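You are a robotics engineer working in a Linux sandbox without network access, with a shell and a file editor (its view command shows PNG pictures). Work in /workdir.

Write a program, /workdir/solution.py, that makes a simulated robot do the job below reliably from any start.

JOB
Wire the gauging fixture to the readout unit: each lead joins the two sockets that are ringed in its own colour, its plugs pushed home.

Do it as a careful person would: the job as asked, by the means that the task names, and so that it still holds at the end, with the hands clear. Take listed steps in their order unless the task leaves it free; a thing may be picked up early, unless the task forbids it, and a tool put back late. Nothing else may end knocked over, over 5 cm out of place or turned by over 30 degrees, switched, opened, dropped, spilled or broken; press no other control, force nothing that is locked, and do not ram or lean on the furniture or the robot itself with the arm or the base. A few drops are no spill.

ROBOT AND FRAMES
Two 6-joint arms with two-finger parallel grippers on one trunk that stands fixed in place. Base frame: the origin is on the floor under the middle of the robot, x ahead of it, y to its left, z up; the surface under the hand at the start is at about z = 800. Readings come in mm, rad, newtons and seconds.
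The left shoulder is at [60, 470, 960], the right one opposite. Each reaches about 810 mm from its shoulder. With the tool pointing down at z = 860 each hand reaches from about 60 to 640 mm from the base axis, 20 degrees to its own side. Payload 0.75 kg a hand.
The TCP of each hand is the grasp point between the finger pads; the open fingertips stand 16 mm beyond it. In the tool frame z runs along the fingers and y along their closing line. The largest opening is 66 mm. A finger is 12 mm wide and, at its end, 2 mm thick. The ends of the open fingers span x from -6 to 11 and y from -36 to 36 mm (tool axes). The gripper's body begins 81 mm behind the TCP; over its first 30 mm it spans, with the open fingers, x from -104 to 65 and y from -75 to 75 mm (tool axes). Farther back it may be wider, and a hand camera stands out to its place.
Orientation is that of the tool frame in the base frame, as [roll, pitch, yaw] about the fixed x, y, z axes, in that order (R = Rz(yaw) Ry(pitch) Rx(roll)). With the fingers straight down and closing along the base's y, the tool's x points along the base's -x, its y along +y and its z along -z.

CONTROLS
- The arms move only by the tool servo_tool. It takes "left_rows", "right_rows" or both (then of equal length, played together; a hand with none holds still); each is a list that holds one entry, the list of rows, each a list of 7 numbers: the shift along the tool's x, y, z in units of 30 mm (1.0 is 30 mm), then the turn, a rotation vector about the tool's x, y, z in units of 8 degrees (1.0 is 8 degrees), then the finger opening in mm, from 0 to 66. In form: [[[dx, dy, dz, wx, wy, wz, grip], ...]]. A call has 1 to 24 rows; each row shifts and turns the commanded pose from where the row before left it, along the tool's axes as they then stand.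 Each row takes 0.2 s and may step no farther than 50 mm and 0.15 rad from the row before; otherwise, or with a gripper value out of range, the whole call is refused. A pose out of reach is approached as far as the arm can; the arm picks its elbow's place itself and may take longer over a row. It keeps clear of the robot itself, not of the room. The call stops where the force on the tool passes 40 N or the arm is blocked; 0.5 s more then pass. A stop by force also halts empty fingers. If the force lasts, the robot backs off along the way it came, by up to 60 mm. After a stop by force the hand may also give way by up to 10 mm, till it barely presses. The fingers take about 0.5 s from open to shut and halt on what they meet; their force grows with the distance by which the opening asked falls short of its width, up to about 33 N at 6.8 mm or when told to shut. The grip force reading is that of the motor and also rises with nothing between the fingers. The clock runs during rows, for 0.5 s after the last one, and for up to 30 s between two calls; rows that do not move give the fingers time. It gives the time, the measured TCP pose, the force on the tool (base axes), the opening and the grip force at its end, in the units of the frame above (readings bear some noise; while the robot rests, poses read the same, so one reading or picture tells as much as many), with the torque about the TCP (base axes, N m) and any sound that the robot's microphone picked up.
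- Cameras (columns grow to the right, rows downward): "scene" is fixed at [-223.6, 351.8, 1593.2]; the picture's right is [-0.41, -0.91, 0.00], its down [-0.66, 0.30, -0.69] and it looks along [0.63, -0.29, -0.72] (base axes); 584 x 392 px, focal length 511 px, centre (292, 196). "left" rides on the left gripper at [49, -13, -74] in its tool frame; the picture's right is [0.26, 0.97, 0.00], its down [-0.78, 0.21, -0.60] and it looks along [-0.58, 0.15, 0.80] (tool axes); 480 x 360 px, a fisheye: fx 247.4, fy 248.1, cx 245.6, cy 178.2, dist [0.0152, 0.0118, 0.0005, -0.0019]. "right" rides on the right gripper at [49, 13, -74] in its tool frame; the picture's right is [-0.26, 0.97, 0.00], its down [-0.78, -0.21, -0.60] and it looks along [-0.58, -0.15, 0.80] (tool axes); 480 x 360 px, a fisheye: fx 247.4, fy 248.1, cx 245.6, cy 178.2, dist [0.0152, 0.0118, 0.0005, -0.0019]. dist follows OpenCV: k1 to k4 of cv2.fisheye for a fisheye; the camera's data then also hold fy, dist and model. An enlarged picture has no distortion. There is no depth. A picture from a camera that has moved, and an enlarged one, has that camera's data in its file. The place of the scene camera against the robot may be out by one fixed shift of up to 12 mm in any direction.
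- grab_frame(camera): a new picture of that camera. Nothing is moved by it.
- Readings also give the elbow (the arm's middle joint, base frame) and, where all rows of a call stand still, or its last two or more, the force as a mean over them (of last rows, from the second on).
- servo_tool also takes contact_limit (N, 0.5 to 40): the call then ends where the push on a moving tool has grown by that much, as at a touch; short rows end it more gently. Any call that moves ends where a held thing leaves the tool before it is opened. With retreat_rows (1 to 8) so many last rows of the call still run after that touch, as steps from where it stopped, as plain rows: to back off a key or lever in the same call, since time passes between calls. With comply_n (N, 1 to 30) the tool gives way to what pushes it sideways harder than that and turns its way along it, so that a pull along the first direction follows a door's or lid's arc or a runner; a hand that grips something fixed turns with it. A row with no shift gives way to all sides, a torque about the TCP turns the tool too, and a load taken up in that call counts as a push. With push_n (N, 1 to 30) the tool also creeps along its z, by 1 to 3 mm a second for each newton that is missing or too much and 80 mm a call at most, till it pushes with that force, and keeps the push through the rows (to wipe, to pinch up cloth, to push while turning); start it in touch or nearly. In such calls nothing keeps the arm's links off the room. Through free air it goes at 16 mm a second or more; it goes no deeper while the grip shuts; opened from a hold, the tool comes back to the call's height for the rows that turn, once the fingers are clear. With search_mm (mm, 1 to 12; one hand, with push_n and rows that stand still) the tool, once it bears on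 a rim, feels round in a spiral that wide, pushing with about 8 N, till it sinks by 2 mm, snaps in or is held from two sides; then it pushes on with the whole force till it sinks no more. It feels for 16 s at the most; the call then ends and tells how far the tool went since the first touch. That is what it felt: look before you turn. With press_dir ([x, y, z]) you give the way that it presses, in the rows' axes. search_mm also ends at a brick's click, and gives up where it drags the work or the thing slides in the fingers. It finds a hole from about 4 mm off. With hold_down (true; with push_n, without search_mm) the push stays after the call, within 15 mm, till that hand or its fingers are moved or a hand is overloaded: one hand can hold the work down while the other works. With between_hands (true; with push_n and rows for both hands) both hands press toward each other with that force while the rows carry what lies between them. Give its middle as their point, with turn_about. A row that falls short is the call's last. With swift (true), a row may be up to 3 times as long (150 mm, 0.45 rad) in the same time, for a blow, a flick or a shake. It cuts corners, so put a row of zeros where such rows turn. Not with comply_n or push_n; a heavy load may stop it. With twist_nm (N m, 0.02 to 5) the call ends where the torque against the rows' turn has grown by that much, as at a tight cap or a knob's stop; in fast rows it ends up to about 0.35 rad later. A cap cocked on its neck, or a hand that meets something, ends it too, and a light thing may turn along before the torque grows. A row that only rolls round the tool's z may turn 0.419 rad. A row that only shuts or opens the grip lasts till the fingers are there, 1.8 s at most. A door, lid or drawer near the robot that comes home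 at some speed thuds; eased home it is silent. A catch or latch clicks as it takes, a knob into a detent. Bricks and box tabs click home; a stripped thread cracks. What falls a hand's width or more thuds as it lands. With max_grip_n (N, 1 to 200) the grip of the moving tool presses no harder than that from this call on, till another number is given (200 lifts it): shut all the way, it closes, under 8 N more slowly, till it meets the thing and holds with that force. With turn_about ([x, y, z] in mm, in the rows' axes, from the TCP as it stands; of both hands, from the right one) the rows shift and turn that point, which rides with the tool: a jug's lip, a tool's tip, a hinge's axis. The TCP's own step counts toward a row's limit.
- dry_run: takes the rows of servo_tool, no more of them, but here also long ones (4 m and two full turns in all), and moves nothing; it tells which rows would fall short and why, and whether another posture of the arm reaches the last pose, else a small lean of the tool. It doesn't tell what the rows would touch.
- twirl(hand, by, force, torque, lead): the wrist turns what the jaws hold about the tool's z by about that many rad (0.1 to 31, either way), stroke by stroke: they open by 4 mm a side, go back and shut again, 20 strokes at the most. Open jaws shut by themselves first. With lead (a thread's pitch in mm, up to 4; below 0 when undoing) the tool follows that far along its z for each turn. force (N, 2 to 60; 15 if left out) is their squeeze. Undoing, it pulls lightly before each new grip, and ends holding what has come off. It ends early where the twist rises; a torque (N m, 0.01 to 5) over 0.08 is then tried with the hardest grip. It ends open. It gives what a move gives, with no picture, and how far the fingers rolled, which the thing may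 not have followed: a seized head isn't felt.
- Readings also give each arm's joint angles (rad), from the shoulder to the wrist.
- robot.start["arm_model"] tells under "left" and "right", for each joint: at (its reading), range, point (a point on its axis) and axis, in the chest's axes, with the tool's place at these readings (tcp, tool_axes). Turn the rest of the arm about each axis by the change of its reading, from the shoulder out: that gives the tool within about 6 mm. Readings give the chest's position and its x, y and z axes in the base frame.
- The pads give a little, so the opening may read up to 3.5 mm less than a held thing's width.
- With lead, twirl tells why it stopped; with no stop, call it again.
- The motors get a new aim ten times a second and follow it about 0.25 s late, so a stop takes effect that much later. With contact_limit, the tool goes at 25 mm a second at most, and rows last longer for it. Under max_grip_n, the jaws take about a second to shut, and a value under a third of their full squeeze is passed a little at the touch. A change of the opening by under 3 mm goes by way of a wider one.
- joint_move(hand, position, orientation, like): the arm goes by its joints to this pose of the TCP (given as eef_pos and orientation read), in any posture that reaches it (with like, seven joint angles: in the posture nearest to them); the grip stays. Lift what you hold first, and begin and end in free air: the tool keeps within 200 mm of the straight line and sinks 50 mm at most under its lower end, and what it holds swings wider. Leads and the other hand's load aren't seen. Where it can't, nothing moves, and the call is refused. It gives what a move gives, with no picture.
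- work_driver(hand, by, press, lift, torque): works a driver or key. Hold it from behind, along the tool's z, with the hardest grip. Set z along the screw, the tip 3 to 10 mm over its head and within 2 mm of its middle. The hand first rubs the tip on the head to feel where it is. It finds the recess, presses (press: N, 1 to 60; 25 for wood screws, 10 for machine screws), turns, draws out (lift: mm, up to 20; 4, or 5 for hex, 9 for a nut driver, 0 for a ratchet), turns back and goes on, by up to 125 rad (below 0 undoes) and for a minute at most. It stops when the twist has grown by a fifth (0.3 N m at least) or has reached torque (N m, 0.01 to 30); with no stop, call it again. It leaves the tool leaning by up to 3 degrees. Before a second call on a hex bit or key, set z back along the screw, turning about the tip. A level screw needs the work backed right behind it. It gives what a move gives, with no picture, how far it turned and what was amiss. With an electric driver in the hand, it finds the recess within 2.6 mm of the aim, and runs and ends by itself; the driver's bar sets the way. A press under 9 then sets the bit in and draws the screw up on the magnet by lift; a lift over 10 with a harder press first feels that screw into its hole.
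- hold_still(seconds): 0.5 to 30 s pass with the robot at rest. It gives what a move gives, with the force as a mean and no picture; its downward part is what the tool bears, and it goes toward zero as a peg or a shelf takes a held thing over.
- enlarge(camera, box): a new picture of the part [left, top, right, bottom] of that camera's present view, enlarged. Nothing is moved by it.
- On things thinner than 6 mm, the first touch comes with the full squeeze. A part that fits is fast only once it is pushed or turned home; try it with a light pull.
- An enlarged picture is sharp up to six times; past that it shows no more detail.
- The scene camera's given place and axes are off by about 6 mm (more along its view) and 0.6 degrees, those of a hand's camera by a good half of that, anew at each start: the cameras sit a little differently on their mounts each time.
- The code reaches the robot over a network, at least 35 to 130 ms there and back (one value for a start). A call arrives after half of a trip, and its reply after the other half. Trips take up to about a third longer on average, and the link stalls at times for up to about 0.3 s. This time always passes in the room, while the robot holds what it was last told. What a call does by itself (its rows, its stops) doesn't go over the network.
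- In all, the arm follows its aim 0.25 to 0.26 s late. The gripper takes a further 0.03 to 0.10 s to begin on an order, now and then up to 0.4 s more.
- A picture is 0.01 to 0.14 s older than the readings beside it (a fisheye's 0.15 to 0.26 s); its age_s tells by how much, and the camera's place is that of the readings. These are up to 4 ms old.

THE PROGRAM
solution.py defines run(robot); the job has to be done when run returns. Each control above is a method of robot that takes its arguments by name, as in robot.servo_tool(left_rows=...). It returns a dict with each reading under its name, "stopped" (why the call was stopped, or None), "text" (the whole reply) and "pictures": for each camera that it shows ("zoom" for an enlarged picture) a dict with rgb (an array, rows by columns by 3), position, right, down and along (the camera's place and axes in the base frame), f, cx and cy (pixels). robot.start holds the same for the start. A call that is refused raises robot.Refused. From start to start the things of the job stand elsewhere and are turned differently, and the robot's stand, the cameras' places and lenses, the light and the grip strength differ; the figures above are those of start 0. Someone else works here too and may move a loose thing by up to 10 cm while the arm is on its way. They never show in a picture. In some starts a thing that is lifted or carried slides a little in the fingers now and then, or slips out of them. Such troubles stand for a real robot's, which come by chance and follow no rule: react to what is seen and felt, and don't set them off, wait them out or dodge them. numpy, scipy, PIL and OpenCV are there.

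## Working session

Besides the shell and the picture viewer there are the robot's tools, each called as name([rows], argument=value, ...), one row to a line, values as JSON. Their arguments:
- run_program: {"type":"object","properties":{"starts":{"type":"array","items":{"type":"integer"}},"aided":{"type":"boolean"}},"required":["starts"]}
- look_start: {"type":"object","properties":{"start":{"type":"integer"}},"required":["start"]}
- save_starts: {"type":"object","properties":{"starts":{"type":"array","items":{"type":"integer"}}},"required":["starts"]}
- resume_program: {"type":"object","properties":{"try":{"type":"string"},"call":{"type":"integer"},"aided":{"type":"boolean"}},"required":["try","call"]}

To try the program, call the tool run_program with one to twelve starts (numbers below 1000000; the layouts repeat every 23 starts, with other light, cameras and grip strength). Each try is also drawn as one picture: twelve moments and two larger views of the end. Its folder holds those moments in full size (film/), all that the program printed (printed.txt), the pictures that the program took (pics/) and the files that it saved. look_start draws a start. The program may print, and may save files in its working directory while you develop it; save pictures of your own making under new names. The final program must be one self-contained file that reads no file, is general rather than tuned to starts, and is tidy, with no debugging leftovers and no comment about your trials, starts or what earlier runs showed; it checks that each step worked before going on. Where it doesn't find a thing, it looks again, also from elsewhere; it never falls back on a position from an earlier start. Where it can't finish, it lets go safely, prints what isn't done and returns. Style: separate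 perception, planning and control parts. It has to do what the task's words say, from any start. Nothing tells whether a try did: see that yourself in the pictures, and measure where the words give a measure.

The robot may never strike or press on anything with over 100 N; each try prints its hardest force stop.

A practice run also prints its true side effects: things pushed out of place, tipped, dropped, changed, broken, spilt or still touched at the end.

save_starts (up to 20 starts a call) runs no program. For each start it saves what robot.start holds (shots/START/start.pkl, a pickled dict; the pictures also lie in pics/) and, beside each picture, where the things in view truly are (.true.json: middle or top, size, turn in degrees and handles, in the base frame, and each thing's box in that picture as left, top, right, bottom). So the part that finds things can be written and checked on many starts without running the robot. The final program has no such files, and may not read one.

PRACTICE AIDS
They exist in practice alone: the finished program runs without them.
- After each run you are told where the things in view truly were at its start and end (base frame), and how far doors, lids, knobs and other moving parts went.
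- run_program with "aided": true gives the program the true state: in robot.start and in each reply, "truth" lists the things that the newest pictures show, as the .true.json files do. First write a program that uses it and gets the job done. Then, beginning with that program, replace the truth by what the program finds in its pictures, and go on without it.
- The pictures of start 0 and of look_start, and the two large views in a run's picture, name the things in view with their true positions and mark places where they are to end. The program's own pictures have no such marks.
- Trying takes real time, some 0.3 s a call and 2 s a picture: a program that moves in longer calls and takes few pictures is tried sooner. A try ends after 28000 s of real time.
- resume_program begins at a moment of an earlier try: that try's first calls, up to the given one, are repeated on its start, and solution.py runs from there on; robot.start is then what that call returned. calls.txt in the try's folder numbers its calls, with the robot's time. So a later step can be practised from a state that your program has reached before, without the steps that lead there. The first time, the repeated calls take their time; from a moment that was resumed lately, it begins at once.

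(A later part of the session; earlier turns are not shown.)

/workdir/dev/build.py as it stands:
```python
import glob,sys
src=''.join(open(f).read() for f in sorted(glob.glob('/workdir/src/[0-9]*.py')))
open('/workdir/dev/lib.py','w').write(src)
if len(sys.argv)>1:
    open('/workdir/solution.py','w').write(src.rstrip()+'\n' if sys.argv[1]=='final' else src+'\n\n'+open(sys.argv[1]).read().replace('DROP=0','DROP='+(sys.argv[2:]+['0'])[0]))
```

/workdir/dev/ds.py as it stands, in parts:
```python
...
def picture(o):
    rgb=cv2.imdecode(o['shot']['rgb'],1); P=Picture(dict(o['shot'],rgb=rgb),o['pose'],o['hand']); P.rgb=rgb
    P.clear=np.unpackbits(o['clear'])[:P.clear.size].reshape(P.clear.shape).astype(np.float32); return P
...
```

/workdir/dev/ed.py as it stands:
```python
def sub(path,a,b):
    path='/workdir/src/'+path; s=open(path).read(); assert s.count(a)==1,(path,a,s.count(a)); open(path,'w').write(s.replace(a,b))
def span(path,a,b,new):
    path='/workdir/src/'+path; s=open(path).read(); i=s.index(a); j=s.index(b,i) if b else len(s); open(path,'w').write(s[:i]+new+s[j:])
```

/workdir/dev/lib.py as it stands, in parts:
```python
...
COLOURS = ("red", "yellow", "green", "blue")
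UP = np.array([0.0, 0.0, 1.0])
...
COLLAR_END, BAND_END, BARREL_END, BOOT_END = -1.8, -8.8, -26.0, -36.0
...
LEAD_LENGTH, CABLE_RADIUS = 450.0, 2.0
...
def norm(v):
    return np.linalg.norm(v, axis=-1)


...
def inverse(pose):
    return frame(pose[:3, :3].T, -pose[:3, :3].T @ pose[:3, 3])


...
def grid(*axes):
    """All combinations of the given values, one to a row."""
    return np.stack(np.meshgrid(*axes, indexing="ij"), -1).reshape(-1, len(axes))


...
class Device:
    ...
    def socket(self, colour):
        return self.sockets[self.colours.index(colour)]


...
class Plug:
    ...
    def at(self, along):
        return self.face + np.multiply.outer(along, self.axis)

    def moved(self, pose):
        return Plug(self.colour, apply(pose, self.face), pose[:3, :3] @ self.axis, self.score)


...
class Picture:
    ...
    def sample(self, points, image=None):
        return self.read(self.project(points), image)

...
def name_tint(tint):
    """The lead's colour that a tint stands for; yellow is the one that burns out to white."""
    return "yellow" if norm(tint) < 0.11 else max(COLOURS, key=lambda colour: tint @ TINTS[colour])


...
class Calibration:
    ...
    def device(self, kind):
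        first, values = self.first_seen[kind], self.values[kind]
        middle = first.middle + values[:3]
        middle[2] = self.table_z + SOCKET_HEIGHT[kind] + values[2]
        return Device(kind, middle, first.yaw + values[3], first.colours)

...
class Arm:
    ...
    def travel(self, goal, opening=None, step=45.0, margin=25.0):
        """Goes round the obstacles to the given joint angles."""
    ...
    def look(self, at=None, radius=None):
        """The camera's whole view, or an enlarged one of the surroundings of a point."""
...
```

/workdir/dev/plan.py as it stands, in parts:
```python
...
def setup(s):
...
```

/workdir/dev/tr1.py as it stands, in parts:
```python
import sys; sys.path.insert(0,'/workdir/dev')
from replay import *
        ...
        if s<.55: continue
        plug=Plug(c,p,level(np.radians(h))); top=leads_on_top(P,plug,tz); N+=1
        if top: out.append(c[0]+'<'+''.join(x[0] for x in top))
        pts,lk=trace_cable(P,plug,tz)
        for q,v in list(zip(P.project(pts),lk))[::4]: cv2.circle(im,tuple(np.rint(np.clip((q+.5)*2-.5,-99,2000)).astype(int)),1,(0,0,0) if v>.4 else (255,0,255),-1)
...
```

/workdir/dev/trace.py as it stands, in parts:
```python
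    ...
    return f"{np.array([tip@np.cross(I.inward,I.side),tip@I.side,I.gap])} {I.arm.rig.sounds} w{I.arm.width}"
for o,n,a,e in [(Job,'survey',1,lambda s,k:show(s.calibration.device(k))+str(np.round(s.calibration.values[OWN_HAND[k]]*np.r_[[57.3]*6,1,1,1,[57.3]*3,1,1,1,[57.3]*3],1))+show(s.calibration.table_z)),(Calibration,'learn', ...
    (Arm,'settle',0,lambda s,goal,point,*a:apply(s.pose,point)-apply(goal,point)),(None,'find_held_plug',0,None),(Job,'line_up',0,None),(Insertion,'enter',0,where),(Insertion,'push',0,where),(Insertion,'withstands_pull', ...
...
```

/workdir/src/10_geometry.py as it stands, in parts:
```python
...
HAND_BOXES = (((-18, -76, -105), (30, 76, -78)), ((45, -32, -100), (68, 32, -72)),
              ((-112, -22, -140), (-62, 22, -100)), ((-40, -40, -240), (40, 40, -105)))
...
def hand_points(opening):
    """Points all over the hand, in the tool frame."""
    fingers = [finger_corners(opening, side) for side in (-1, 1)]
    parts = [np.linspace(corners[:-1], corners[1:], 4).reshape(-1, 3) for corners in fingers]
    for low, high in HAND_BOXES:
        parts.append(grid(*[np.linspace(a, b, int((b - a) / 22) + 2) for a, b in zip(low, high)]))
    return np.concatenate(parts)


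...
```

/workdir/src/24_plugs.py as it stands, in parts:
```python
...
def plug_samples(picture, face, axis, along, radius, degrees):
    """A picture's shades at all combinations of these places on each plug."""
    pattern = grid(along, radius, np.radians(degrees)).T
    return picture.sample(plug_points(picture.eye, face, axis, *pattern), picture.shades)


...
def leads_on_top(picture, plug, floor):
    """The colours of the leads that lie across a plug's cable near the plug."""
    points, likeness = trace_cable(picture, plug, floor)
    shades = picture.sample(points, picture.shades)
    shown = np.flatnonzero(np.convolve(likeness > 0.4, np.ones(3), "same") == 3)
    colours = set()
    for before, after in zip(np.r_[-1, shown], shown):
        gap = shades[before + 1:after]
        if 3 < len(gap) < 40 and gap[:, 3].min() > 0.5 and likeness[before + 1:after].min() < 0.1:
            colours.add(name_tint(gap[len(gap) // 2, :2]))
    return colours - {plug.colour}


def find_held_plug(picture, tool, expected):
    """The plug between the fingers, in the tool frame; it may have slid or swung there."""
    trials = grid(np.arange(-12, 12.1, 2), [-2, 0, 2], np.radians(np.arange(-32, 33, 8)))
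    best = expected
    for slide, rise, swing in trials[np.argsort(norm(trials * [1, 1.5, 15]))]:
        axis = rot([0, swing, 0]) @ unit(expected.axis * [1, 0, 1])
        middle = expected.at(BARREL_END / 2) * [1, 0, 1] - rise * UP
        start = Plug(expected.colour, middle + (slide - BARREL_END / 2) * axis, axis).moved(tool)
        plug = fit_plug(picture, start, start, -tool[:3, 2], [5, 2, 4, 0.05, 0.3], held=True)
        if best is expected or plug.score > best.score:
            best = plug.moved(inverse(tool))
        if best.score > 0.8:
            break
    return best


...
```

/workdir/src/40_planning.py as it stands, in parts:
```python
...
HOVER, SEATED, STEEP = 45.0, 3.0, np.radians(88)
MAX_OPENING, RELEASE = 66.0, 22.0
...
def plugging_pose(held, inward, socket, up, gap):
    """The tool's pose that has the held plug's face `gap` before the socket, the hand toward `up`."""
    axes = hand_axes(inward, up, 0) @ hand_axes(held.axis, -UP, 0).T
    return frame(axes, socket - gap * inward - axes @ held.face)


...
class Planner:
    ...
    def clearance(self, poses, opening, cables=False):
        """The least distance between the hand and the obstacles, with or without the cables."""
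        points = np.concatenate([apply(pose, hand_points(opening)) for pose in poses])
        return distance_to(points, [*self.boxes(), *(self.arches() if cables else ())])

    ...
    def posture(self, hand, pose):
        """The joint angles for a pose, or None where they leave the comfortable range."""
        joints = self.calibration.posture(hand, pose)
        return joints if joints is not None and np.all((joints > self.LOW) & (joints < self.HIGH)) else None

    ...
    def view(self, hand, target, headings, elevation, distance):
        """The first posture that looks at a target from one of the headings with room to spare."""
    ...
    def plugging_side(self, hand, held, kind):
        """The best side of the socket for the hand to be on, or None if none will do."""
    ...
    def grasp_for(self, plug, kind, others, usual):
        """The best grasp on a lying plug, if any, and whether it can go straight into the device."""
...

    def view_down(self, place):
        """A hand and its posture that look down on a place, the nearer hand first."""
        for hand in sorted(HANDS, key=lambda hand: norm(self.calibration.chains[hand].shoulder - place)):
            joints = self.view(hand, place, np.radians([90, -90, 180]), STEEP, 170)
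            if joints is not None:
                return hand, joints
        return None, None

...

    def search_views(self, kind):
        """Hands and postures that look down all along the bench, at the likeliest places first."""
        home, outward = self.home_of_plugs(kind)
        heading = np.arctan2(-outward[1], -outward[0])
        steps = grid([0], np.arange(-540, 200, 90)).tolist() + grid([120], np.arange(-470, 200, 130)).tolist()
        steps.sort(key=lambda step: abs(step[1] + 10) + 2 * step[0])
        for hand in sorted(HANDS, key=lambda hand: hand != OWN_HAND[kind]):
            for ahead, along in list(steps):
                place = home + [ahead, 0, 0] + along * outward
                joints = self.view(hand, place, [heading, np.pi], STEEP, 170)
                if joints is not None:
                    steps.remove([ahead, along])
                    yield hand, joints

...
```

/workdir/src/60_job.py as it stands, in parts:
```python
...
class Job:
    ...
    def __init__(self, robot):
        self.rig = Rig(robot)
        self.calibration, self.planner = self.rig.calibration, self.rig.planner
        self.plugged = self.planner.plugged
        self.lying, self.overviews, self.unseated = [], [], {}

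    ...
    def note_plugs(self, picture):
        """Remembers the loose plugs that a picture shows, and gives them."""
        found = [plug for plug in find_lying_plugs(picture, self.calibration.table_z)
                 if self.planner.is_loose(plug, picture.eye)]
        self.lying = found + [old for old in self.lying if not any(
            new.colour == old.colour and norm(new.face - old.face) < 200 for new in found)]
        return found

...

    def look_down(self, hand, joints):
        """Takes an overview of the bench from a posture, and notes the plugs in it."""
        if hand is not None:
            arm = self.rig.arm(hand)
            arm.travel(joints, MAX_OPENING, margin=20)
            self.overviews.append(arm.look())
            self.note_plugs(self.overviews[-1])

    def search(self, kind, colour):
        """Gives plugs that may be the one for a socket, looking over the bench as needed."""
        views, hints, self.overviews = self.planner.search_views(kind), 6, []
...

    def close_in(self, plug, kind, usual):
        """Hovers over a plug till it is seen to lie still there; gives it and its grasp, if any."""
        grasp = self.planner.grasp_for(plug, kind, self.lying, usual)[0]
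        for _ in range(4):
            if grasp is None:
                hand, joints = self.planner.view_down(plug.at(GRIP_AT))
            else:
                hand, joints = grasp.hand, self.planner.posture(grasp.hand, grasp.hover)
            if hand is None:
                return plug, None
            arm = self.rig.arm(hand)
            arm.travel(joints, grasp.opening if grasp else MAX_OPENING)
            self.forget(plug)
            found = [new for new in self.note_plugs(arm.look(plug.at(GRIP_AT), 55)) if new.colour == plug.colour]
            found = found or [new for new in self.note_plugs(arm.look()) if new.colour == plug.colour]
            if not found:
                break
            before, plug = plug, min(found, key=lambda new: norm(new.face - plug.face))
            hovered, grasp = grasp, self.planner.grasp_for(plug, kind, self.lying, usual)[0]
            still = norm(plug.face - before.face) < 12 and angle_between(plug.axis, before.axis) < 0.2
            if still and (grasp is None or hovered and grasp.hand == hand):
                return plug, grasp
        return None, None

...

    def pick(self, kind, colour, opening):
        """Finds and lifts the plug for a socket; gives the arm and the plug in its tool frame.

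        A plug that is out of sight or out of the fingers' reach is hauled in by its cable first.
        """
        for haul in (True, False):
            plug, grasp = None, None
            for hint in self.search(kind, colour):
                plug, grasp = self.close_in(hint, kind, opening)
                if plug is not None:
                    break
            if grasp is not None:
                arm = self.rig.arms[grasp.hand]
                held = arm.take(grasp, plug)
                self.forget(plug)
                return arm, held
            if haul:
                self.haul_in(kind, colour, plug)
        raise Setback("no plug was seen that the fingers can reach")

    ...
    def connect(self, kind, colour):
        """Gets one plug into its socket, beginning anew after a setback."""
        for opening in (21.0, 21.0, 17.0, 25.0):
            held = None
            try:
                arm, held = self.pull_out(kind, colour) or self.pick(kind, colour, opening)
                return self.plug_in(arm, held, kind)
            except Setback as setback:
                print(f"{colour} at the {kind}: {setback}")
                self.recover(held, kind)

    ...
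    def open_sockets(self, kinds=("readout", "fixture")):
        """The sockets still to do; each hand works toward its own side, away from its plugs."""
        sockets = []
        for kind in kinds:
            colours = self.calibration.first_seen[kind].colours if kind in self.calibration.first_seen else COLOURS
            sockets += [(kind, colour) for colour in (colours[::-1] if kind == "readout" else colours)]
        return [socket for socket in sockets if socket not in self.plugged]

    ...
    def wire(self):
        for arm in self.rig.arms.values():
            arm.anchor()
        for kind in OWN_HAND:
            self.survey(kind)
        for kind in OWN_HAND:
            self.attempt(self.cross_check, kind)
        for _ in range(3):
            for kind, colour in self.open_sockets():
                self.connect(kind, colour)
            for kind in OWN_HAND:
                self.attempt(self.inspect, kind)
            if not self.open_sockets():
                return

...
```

View /workdir/view/a.png

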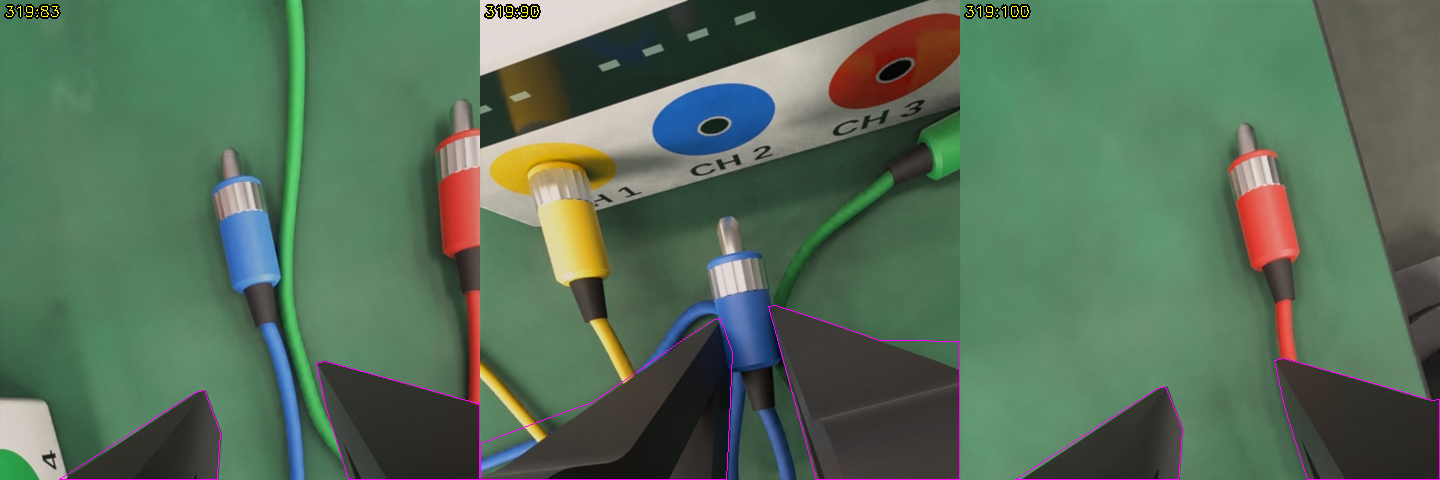

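```bash
cd /workdir; export OMP_NUM_THREADS=1; cat > /tmp/e.py <<'EOF'
import sys; sys.path.insert(0,'/workdir/dev')
from ed import *
sub('24_plugs.py','''def find_held_plug(''','''def leads_beside(picture, plug, floor):
    """The colours of the leads that lie where the fingers would close on a plug."""
    def shades_at(offsets):
        pattern = grid(np.arange(-24, -7), np.r_[offsets, -offsets]) @ [plug.axis, np.cross(UP, plug.axis)]
        return picture.sample((plug.face + pattern) * [1, 1, 0] + (floor + CABLE_RADIUS) * UP, picture.shades)

    mat = np.median(shades_at(np.arange(9, 30)), 0)
    names = [name_tint(shade[:2] - 0.3 * mat[:2]) for shade in shades_at(np.arange(8, 14))
             if shade[3] > 0.5 and shade[2] > mat[2] - 0.1 and norm(shade[:2] - mat[:2]) > 0.1]
    return {colour for colour in COLOURS if names.count(colour) > 15} - {plug.colour}


def find_held_plug(''')
sub('60_job.py','''    def close_in(self''','''    def leads_in_the_way(self, plug):
        """The colours of the leads that would be carried along with a plug."""
        heading = np.arctan2(-plug.axis[1], -plug.axis[0])
        found = self.look_down(*self.planner.view_down(plug.at(2 * BOOT_END), [heading]))
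        checks = itertools.product([new for new in found if new.colour == plug.colour], (leads_on_top, leads_beside))
        return {colour for new, check in checks for colour in check(self.overviews[-1], new, self.calibration.table_z)}

    def close_in(self''')
span('60_job.py','    def look_down','    def search','''    def look_down(self, hand, joints):
        """Takes an overview of the bench from a posture, if there is one; gives the plugs in it."""
        if hand is None:
            return []
        arm = self.rig.arm(hand)
        arm.travel(joints, MAX_OPENING, margin=20)
        self.overviews.append(arm.look())
        return self.note_plugs(self.overviews[-1])

''')
sub('60_job.py','''                plug, grasp = self.close_in(hint, kind, opening)
''','''                self.clear_way(hint, kind)
                plug, grasp = self.close_in(hint, kind, opening)
''')
sub('60_job.py','''    def pick(self''','''    def clear_way(self, plug, kind):
        """Gives precedence to the leads that lie on or right beside this one."""
        if any(other == kind for other, _ in self.to_do):
            for colour in sorted(self.leads_in_the_way(plug)):
                if (kind, colour) in self.to_do:
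                    self.connect(kind, colour)

    def pick(self''')
sub('60_job.py','''        for opening in (21.0, 21.0, 17.0, 25.0):
''','''        self.to_do.remove((kind, colour))
        for opening in (21.0, 21.0, 17.0, 25.0):
''')
sub('60_job.py','''            for kind, colour in self.open_sockets():
                self.connect(kind, colour)
''','''            self.to_do = self.open_sockets()
            while self.to_do:
                self.connect(*self.to_do[0])
''')
sub('60_job.py','self.lying, self.overviews, self.unseated = [], [], {}','self.to_do, self.lying, self.overviews, self.unseated = [], [], [], {}')
sub('40_planning.py','def view_down(self, place):','def view_down(self, place, headings=()):')
sub('40_planning.py','joints = self.view(hand, place, np.radians([90, -90, 180]), STEEP, 170)','joints = self.view(hand, place, [*headings, *np.radians([90, -90, 180])], STEEP, 170)')
EOF
python /tmp/e.py; sed -i "s/(Job,'close_in',1,None),/(Job,'close_in',1,None),(Job,'leads_in_the_way',1,None),/" dev/trace.py; python dev/build.py dev/trace.py
sed -i "s/top=leads_on_top(P,plug,tz); N+=1/top=leads_on_top(P,plug,tz) if want else set(); N+=1; top|={x.upper() for x in leads_beside(P,plug,tz)}/; s/        pts,lk=trace_cable/        if not want: continue\n        pts,lk=trace_cable/" dev/tr1.py; python dev/tr1.py
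cat > /tmp/t.py <<'EOF'
import sys; sys.path.insert(0,'/workdir/dev')
from plan import *
for s in (0,3,4,8,10,14,16,18,21):
    st,cal,pl,T=setup(s); out=[]
    for k in('readout','fixture'):
        d=cal.device(k)
        for c in d.colours:
            pl.plugged.clear(); pl.plugged|={(k,x) for x in COLOURS if x!=c}
            if k=='fixture': pl.plugged|={('readout',x) for x in COLOURS}
            p=T.get((k,c))
            if p is None: continue
            g,ok=pl.grasp_for(p,k,list(T.values()),21)
            if not ok: out.append('X'); continue
            held=p.moved(inverse(g.pose)); side=pl.plugging_side(g.hand,held,k)
            pose=plugging_pose(held,d.inward,d.socket(c),side,0); q=pl.posture(g.hand,pose)
            out.append(f"{g.hand[0]}{np.degrees(np.arcsin(held.axis[2])):.0f}>{np.degrees(np.arcsin(side[1]) if k=='readout' else np.arctan2(side[1],side[0])):.0f}({q[4]:.1f},c{pl.clearance([pose],22):.0f})")
    print(s,*out)
EOF
python /tmp/t.py
```

```text
L10 17/10:83 r<Y | L13 17/13:130 b<Y | L5 17/5:115 r<Y | L7 17/7:165 r<Y | L7 18/7:90 r<Y | L8 18/8:139 b<Y y<B | L15 20/15:67 r<Y | L15 20/15:138 r<G g<R | L6 20/6:69 b<R r<B | L17 21/17:69 r<Y | L22 21/22:69 r<G | L22 21/22:138 g<R | L4 23/119:63 y<G | L6 25/305:67 b<YR | L20 25/319:66 b<G | L21 25/320:143 r<Y | L22 25/321:70 r<G | L22 25/321:140 g<R | 338 0.006787419319152832
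0 r30>0(0.8,c11) r30>0(0.9,c12) r22>0(1.0,c11) X l30>-174(0.9,c12) l30>90(1.1,c4) l14>90(1.4,c5) l30>114(0.9,c12)
3 r30>0(0.6,c11) r30>0(0.7,c12) r22>0(0.8,c11) r6>0(1.1,c6) l30>174(0.8,c9) l30>90(0.9,c4) l22>90(1.1,c8) l30>102(0.9,c12)
4 r30>0(0.8,c11) r30>0(1.1,c12) r30>-15(0.8,c5) l30>-174(0.7,c12) l30>90(1.2,c4) l30>90(1.3,c8) l30>114(0.9,c12)
8 r30>0(0.7,c11) r6>0(1.0,c6) r22>0(0.9,c11) r14>0(1.1,c11) l30>174(0.8,c9) l30>90(1.0,c4) l30>90(1.1,c8) l30>114(0.8,c12)
10 r30>0(0.5,c11) r30>0(0.6,c11) r22>0(0.7,c11) r14>0(0.9,c11) l30>174(0.8,c9) l30>90(0.9,c4) l30>90(1.0,c8) l30>114(0.7,c12)
14 r30>0(0.5,c11) r30>0(0.6,c12) r22>0(0.7,c11) r14>0(0.9,c11) l30>174(0.8,c9) l30>90(0.9,c4) l6>-174(1.2,c9) l30>114(0.7,c12)
16 r30>0(0.5,c11) r30>0(0.6,c12) r22>0(0.8,c11) r14>0(1.0,c11) l30>174(0.7,c9) l30>90(1.0,c4) l30>90(1.0,c8) l30>114(0.7,c12)
18 r30>15(0.7,c5) r30>0(0.5,c12) r22>0(0.6,c11) r6>0(1.0,c6) l30>174(0.9,c9) l30>90(0.9,c4) l22>90(1.0,c8) l30>102(0.8,c12)
21 r30>0(0.6,c11) r30>0(0.7,c11) r22>0(0.9,c11) X l30>174(0.7,c9) l30>90(1.1,c4) l6>-174(1.2,c9) l30>114(0.8,c12)
```

```bash
cd /workdir; export OMP_NUM_THREADS=1; cat > /tmp/e.py <<'EOF'
import sys; sys.path.insert(0,'/workdir/dev')
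from ed import *
span('24_plugs.py','def leads_beside','def find_held_plug','''def leads_beside(picture, plug):
    """The colours of the leads that lie where the fingers would close on a plug."""
    def shades_at(offsets):
        return plug_samples(picture, plug.face, plug.axis, np.arange(-24, -7), offsets, [-90, 90])

    mat = np.median(shades_at(np.arange(9, 30)), 0)
    names = [name_tint(shade[:2] - 0.3 * mat[:2]) for shade in shades_at(np.arange(8.5, 14))
             if shade[3] > 0.5 and shade[2] > mat[2] - 0.1 and norm(shade[:2] - mat[:2]) > 0.1]
    return {colour for colour in COLOURS if names.count(colour) > 20} - {plug.colour}


''')
span('60_job.py','        checks = itertools','    def close_in','''        colours = set()
        for new in found:
            if new.colour == plug.colour:
                colours |= leads_on_top(self.overviews[-1], new, self.calibration.table_z)
                colours |= leads_beside(self.overviews[-1], new)
        return colours

''')
sub('10_geometry.py','''    for low, high in HAND_BOXES:
''','''    parts.append(grid([-20, 0, 20], [0], np.arange(-70, -20, 10)))   # the gap behind the pads
    for low, high in HAND_BOXES:
''')
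EOF
python /tmp/e.py; python dev/build.py dev/trace.py; sed -i 's/leads_beside(P,plug,tz)/leads_beside(P,plug)/' dev/tr1.py; python dev/tr1.py; python /tmp/t.py;  python dev/plan.py | sed 's/([^)]*)//g' | cut -d' ' -f1,3-6,8-11 | head -12
```

```text
L13 17/13:130 b<Y | L20 17/20:108 g<Y | L20 17/20:110 g<Y | L8 18/8:139 b<Y y<B | L8 18/8:156 r<G | L15 20/15:138 r<G g<R | L6 20/6:69 b<R r<B | L22 21/22:69 r<G | L22 21/22:138 g<R | L6 25/305:67 b<YR | L20 25/319:66 b<G | L22 25/321:70 r<G | L22 25/321:140 g<R | 338 0.005969357913767797
0 r30>0(0.8,c11) r30>0(0.9,c12) r22>0(1.0,c11) X l30>-174(0.9,c12) l30>-174(0.8,c9) l14>-174(1.2,c11) l30>114(0.9,c12)
3 r30>0(0.6,c11) r30>0(0.7,c12) r22>0(0.8,c11) r6>0(1.1,c6) l30>174(0.8,c9) l30>174(0.8,c9) l22>-174(1.0,c11) l30>102(0.9,c12)
4 r30>0(0.8,c11) r30>0(1.1,c12) r30>-15(0.8,c5) l30>-174(0.7,c12) l30>-174(0.7,c9) l30>-174(0.7,c9) l30>114(0.9,c12)
8 r30>0(0.7,c11) r6>0(1.0,c6) r22>0(0.9,c11) r14>0(1.1,c11) l30>174(0.8,c9) l30>174(0.7,c9) l30>-174(0.9,c10) l30>114(0.8,c12)
10 r30>0(0.5,c11) r30>0(0.6,c11) r22>0(0.7,c11) r14>0(0.9,c11) l30>174(0.8,c9) l30>174(0.7,c9) l30>174(0.7,c10) l30>114(0.7,c12)
14 r30>0(0.5,c11) r30>0(0.6,c12) r22>0(0.7,c11) r14>0(0.9,c11) l30>174(0.8,c9) l30>174(0.7,c9) l6>-174(1.2,c9) l30>114(0.7,c12)
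16 r30>0(0.5,c11) r30>0(0.6,c12) r22>0(0.8,c11) r14>0(1.0,c11) l30>174(0.7,c9) l30>174(0.7,c9) l30>174(0.6,c10) l30>114(0.7,c12)
18 r30>15(0.7,c5) r30>0(0.5,c12) r22>0(0.6,c11) r6>0(1.0,c6) l30>174(0.9,c9) l30>174(0.8,c9) l22>174(0.8,c10) l30>102(0.8,c12)
21 r30>0(0.6,c11) r30>0(0.7,c11) r22>0(0.9,c11) X l30>174(0.7,c9) l30>174(0.6,c9) l6>-174(1.2,c9) l30>114(0.8,c12)
0 22/-18>0 30>0 30>0 30>0 30>102 30>114 30>114 30>114
1 22/-12>0 30>0 30>0 30>0 30>114 30>114 30>114 30>114
2 14/-12>0 30>0 30>0 30>0 30>102 30>114 30>114 30>114
3 14/-12>0 30>0 30>0 30>0 30>102 30>114 22>102 30>102
4 30>-15 30/-6>0 none 30>0 30>114 30>114 30>114 30>114
5 22/-12o17>0 30>0 30>0 30>0 30>102 30>114 30>102 30>102
6 22/-12o17>0 30o16>0 30o16>0 30>0 30>102 30>114 30/6>102 30>102
7 22/-12>0 30>0 30>0 30>0 30>102 30>114 30>102 30>102
8 30/-6>0 30>0 6>0 30>0 30>102 30>114 30>114 30>114
9 14>0 30>0 30>0 30>0 30>102 30>114 22/6>102 30>102
10 30>0 30>0 30>0 30>0 30>102 30>114 30>102 30>114
11 22/-6>0 30>0 30>0 30>0 30>102 30>114 30>114 30>114
```

```bash
cd /workdir; ls; ls dev src runs | head -120; wc -l src/*
```

```text
dev
pics
runs
shots
solution.py
src
start0
view
dev:
24_plugs_old.py
__pycache__
ba0.py
ba1.py
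ba2.py
build.py
cal1.py
cal2.py
calls.py
common.py
cov.py
ds
ds.py
e1.py
e2.py
e3.py
e4.py
e5.py
ed.py
fallback.py
fm.py
fs.py
fs2.py
fs3.py
fs4.py
ih.py
ik.py
kin0.py
kind.py
lagdata.py
lib.py
m.py
mont.py
moved.py
mr.py
patches.py
pl1.py
pl2.py
pl3.py
pl4.py
plan.py
plot.py
prof.py
rec.py
replay.py
res.py
sum.py
tr0.py
tr1.py
trace.py

runs:
002_start1
004_start0
005_start0
005_start23
006_start0
007_start0
008_start0
009_start0
010_start0
011_start0
012_start0
013_start0
014_start0
015_start15
015_start6
016_start4
017_start1
017_start10
017_start13
017_start14
017_start2
017_start20
017_start21
017_start3
017_start5
017_start7
017_start8
017_start9
018_start11
018_start12
018_start3
018_start4
018_start7
018_start8
019_start4
020_start0
020_start15
020_start16
020_start17
020_start18
020_start19
020_start22
020_start4
020_start6
021_start119
021_start16
021_start17
021_start18
021_start19
021_start22
022_start201
023_start119
023_start27
023_start50
023_start73
024_start50
025_start299
025_start305
025_start306
025_start307
025_start311
025_start312
025_start313
025_start314
025_start317
025_start319
025_start320
  235 src/10_geometry.py
  138 src/20_picture.py
  145 src/22_sockets.py
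  313 src/24_plugs.py
  138 src/30_calibration.py
  333 src/40_planning.py
  284 src/50_control.py
  360 src/60_job.py
 1946 total
```

```bash
cd /workdir; cat src/60_job.py
```

```text
# ======================================================================================
# The job
# ======================================================================================

class Job:
    """Surveys the bench, connects the eight plugs and inspects them."""

    def __init__(self, robot):
        self.rig = Rig(robot)
        self.calibration, self.planner = self.rig.calibration, self.rig.planner
        self.plugged = self.planner.plugged
        self.to_do, self.lying, self.overviews, self.unseated = [], [], [], {}

    # ------------------------------------------------------------ finding things

    def tour(self, arm, kind, count):
        """Pictures of a device from many sides."""
        pictures = []
        for joints in self.planner.calibration_views(arm.hand, arm.joints, self.calibration.device(kind), count):
            arm.travel(joints, MAX_OPENING, margin=45)
            pictures.append(arm.look())
        return pictures

    def survey(self, kind):
        """Finds a device and calibrates its hand on it."""
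        hand = OWN_HAND[kind]
        arm, side = self.rig.arm(hand), np.sign(self.calibration.chains[hand].shoulder[1])
        for x, y in itertools.product((460, 530, 390), (140, 20, 270, -110)):
            target = np.array([x, side * y, TABLE_Z + SOCKET_HEIGHT[kind]])
            joints = self.planner.view(hand, target, [np.pi], np.radians(50), 260)
            if joints is None:
                continue
            arm.travel(joints, MAX_OPENING, margin=70)
            picture = arm.look()
            device = find_device(picture, kind, self.calibration.table_z)
            if device is None:
                continue
            self.calibration.add_device(device)
            pictures = [picture, *self.tour(arm, kind, 7)]
            self.calibration.add_fingers(pictures, arm.width)
            if self.calibration.learn(pictures, kind, needed=5):
                return
        raise Setback(f"the {kind} was not found")

    def cross_check(self, kind):
        """Has the other hand sight a device too, so that both arms agree on where things are."""
        pictures = self.tour(self.rig.arm(other_of(HANDS, OWN_HAND[kind])), kind, 4)
        if len(pictures) > 1:
            self.calibration.learn(pictures, kind, needed=2)

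    def note_plugs(self, picture):
        """Remembers the loose plugs that a picture shows, and gives them."""
        found = [plug for plug in find_lying_plugs(picture, self.calibration.table_z)
                 if self.planner.is_loose(plug, picture.eye)]
        self.lying = found + [old for old in self.lying if not any(
            new.colour == old.colour and norm(new.face - old.face) < 200 for new in found)]
        return found

    def forget(self, plug):
        self.lying = [other for other in self.lying if other is not plug]

    def remembered(self, kind, colour):
        """The likeliest remembered plug for a socket: the nearer end, while both are loose."""
        home = self.planner.home_of_plugs(kind)[0]
        plugs = [plug for plug in self.lying if plug.colour == colour]
        if len(plugs) < 2 and all(colour != plugged for _, plugged in self.plugged):
            plugs = [plug for plug in plugs if norm(plug.face - home) < 0.6 * LEAD_LENGTH]
        return min(plugs, key=lambda plug: norm(plug.face - home), default=None)

    def look_down(self, hand, joints):
        """Takes an overview of the bench from a posture, if there is one; gives the plugs in it."""
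        if hand is None:
            return []
        arm = self.rig.arm(hand)
        arm.travel(joints, MAX_OPENING, margin=20)
        self.overviews.append(arm.look())
        return self.note_plugs(self.overviews[-1])

    def search(self, kind, colour):
        """Gives plugs that may be the one for a socket, looking over the bench as needed."""
        views, hints, self.overviews = self.planner.search_views(kind), 6, []
        while hints:
            plug = self.remembered(kind, colour)
            if plug is not None:
                hints -= 1
                yield plug
                self.forget(plug)
            elif view := next(views, None):
                self.look_down(*view)
            else:
                return

    def leads_in_the_way(self, plug):
        """The colours of the leads that would be carried along with a plug."""
        heading = np.arctan2(-plug.axis[1], -plug.axis[0])
        found = self.look_down(*self.planner.view_down(plug.at(2 * BOOT_END), [heading]))
        colours = set()
        for new in found:
            if new.colour == plug.colour:
                colours |= leads_on_top(self.overviews[-1], new, self.calibration.table_z)
                colours |= leads_beside(self.overviews[-1], new)
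        return colours

    def close_in(self, plug, kind, usual):
        """Hovers over a plug till it is seen to lie still there; gives it and its grasp, if any."""
        grasp = self.planner.grasp_for(plug, kind, self.lying, usual)[0]
        for _ in range(4):
            if grasp is None:
                hand, joints = self.planner.view_down(plug.at(GRIP_AT))
            else:
                hand, joints = grasp.hand, self.planner.posture(grasp.hand, grasp.hover)
            if hand is None:
                return plug, None
            arm = self.rig.arm(hand)
            arm.travel(joints, grasp.opening if grasp else MAX_OPENING)
            self.forget(plug)
            found = [new for new in self.note_plugs(arm.look(plug.at(GRIP_AT), 55)) if new.colour == plug.colour]
            found = found or [new for new in self.note_plugs(arm.look()) if new.colour == plug.colour]
            if not found:
                break
            before, plug = plug, min(found, key=lambda new: norm(new.face - plug.face))
            hovered, grasp = grasp, self.planner.grasp_for(plug, kind, self.lying, usual)[0]
            still = norm(plug.face - before.face) < 12 and angle_between(plug.axis, before.axis) < 0.2
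            if still and (grasp is None or hovered and grasp.hand == hand):
                return plug, grasp
        return None, None

    # ------------------------------------------------------------ connecting

    def clear_way(self, plug, kind):
        """Gives precedence to the leads that lie on or right beside this one."""
        if any(other == kind for other, _ in self.to_do):
            for colour in sorted(self.leads_in_the_way(plug)):
                if (kind, colour) in self.to_do:
                    self.connect(kind, colour)

    def pick(self, kind, colour, opening):
        """Finds and lifts the plug for a socket; gives the arm and the plug in its tool frame.

        A plug that is out of sight or out of the fingers' reach is hauled in by its cable first.
        """
        for haul in (True, False):
            plug, grasp = None, None
            for hint in self.search(kind, colour):
                self.clear_way(hint, kind)
                plug, grasp = self.close_in(hint, kind, opening)
                if plug is not None:
                    break
            if grasp is not None:
                arm = self.rig.arms[grasp.hand]
                held = arm.take(grasp, plug)
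                self.forget(plug)
                return arm, held
            if haul:
                self.haul_in(kind, colour, plug)
        raise Setback("no plug was seen that the fingers can reach")

    def pull_out(self, kind, colour):
        """Takes the plug that stands loose in a socket, if there is one; gives what `pick` does."""
        plug = self.unseated.pop((kind, colour), None)
        if plug is None:
            return None
        grasp, held = self.planner.socketed_grasp(plug, kind)
        if grasp is None:
            raise Setback("the loose plug is out of reach")
        arm = self.rig.arm(grasp.hand)
        arm.travel(self.planner.posture(arm.hand, grasp.pose @ frame(np.eye(3), -35 * UP)), grasp.opening)
        arm.close_on(grasp)
        arm.glide(shifted(arm.pose, -25 * plug.axis), 8)
        return arm, held

    def line_up(self, arm, held, kind):
        """Holds the plug before its socket and measures both there; gives the insertion."""
        device = self.calibration.device(kind)
        socket = device.socket(held.colour)
        for _ in range(3):
            side = self.planner.plugging_side(arm.hand, held, kind)
            if side is None:
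                raise Setback("the plug cannot go in as it is held")
            goal = plugging_pose(held, device.inward, socket, side, stand_off(held))
            if norm(apply(arm.pose, held.face) - socket) < stand_off(held) + 10:
                arm.glide(goal)
            else:
                arm.travel(self.planner.posture(arm.hand, goal), step=30)
            if not arm.holds_plug:
                raise Setback("the plug slipped out")
            picture = arm.look(apply(arm.pose, held.face), 45)
            before, held = held, find_held_plug(picture, self.calibration.tool_pose(arm.hand, picture.joints), held)
            if held.score < 0.45:
                raise Setback("the plug was not seen in the fingers")
            if angle_between(held.axis, before.axis) < 0.12:
                break
        ring = measure_ring(picture, device, socket, held.colour)
        if ring is not None and ring[1] < 0.5:
            socket = ring[0]
        return Insertion(arm, held, socket, device.inward, side)

    def plug_in(self, arm, held, kind):
        """Inserts the held plug and lets go of it once it is fast."""
        for shift in (0.0, 0.0, 2.5, -2.5):
            insertion = self.line_up(arm, held, kind)
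            held = insertion.held
            insertion.socket = insertion.socket + shift * insertion.side
            self.rig.sounds = ""
            if insertion.enter() and insertion.push() and insertion.withstands_pull():
                self.plugged.add((kind, held.colour))
                arm.let_go()
                return
            insertion.withdraw()
        raise Setback("the plug did not go home")

    def put_down(self, arm, held, kind):
        """Lays a held plug on the bench, handy for the device or else where it was taken from."""
        handy = self.planner.resting_poses(arm.hand, arm.joints, held, kind, self.lying)
        for pose in itertools.chain(handy, [shifted(arm.taken_from, 3 * UP)]):
            joints = self.planner.posture(arm.hand, shifted(pose, HOVER * UP))
            if joints is not None:
                arm.travel(joints, step=30)
                arm.glide(pose)
                self.lying.insert(0, held.moved(arm.pose))
                return

    def other_end(self, kind, colour, own):
        """Where the cable meets the lead's other plug, or else where that is likely to be."""
        other = other_of(OWN_HAND, kind)
        if (other, colour) in self.plugged:
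            device = self.calibration.device(other)
            return device.socket(colour) + BOOT_END * device.inward
        plug = self.remembered(other, colour)
        return plug.at(BOOT_END) if plug and plug is not own else self.planner.home_of_plugs(other)[0]

    def plan_haul(self, pictures, kind, colour, plug, near=None):
        """The bit of cable to haul by, its grasp and the postures; best near the loose end."""
        other_end = self.other_end(kind, colour, plug)
        bits = [bit for picture in pictures for bit in find_cable(picture, self.calibration.table_z, colour)]
        if near is None and plug is None:
            bits.sort(key=lambda bit: -norm(bit[0] - other_end))
        else:
            bits.sort(key=lambda bit: norm(bit[0] - (plug.at(BOOT_END) if near is None else near)))
        for place, way in bits[:60]:
            onward, length = place - other_end, norm(place - other_end)
            if plug is not None and norm(plug.at(BOOT_END) - place) < 120:
                onward = plug.at(BOOT_END) - place
                length = max(length, LEAD_LENGTH - 30 - 1.5 * norm(onward))
            if 100 < length < LEAD_LENGTH:
                plan = self.planner.haul(place, way * np.sign(way @ onward), kind, other_end, length)
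                if plan is not None:
                    return place, *plan
        raise Setback(f"the {colour} cable was not seen within reach")

    def haul_in(self, kind, colour, plug):
        """Brings a plug into the open by its cable; `plug` is None where it was not seen."""
        if plug is not None:
            self.look_down(*self.planner.view_down(plug.at(2 * BOOT_END)))
        place, grasp, postures = self.plan_haul(self.overviews, kind, colour, plug)
        for _ in range(3):
            arm, before = self.rig.arm(grasp.hand), place
            arm.travel(self.planner.posture(arm.hand, grasp.hover), MAX_OPENING)
            place, grasp, postures = self.plan_haul([arm.look()], kind, colour, plug, near=before)
            if grasp.hand == arm.hand and abs((place - before) @ grasp.pose[:3, 1]) < 4:
                break
        arm = self.rig.arm(grasp.hand)
        arm.pinch(grasp)
        self.forget(plug)
        for joints in postures:
            arm.travel(joints, step=18, margin=5)
        arm.let_go(back=120)
        top = self.calibration.tool_pose(arm.hand, postures[0])[:3, 3]
        self.look_down(*self.planner.view_down(np.r_[top[:2], TABLE_Z]))

    def connect(self, kind, colour):
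        """Gets one plug into its socket, beginning anew after a setback."""
        self.to_do.remove((kind, colour))
        for opening in (21.0, 21.0, 17.0, 25.0):
            held = None
            try:
                arm, held = self.pull_out(kind, colour) or self.pick(kind, colour, opening)
                return self.plug_in(arm, held, kind)
            except Setback as setback:
                print(f"{colour} at the {kind}: {setback}")
                self.recover(held, kind)

    def recover(self, held, kind):
        """Frees the hands after a setback."""
        for arm in self.rig.arms.values():
            if held is not None and arm.holds_plug:
                self.attempt(self.put_down, arm, held, kind)
            if arm.opening == 0 or self.planner.height([arm.pose], RELEASE) < 20:
                arm.let_go()

    # ------------------------------------------------------------ inspecting

    def inspect(self, kind):
        """Looks at a device from up to three sides and notes the plugs that are out or loose."""
        arm, device = self.rig.arm(OWN_HAND[kind]), self.calibration.device(kind)
        target, unsure = device.middle - 15 * device.inward, set(COLOURS)
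        faults = {}
        for turn, elevation in np.radians(INSPECTION_VIEWS[kind]):
            joints = self.planner.view(arm.hand, target, [device.yaw + np.pi + turn], elevation, 190)
            if joints is None or not unsure:
                continue
            arm.travel(joints, MAX_OPENING, margin=50)
            picture = arm.look(target, 85)
            for colour in sorted(unsure):
                plug = find_socketed_plug(picture, device, colour)
                gap = (device.socket(colour) - plug.face) @ device.inward
                if plug.score > 0.4 and gap < SEATED:
                    unsure.remove(colour)
                elif plug.score > 0.4:
                    faults[colour] = Plug(colour, device.socket(colour) - gap * device.inward, device.inward)
                elif socket_is_empty(picture, device, colour):
                    faults.setdefault(colour, None)
        for colour in unsure & set(faults):
            self.plugged.discard((kind, colour))
            self.unseated[kind, colour] = faults[colour]

    # ------------------------------------------------------------ the whole

    def open_sockets(self, kinds=("readout", "fixture")):
        """The sockets still to do; each hand works toward its own side, away from its plugs."""
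        sockets = []
        for kind in kinds:
            colours = self.calibration.first_seen[kind].colours if kind in self.calibration.first_seen else COLOURS
            sockets += [(kind, colour) for colour in (colours[::-1] if kind == "readout" else colours)]
        return [socket for socket in sockets if socket not in self.plugged]

    def attempt(self, step, *arguments):
        """Takes a step that the job can go on without."""
        try:
            step(*arguments)
        except Setback as setback:
            print(f"{step.__name__.replace('_', ' ')}: {setback}")

    def wire(self):
        for arm in self.rig.arms.values():
            arm.anchor()
        for kind in OWN_HAND:
            self.survey(kind)
        for kind in OWN_HAND:
            self.attempt(self.cross_check, kind)
        for _ in range(3):
            self.to_do = self.open_sockets()
            while self.to_do:
                self.connect(*self.to_do[0])
            for kind in OWN_HAND:
                self.attempt(self.inspect, kind)
            if not self.open_sockets():
                return

    def run(self):
        self.attempt(self.wire)
        self.recover(None, None)
        for hand in HANDS:
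            self.attempt(self.rig.park, hand)
        left = [f"{colour} at the {kind}" for kind, colour in self.open_sockets()]
        print("Not done: " + ", ".join(left) if left else "All four leads are connected.")


def run(robot):
    Job(robot).run()
```

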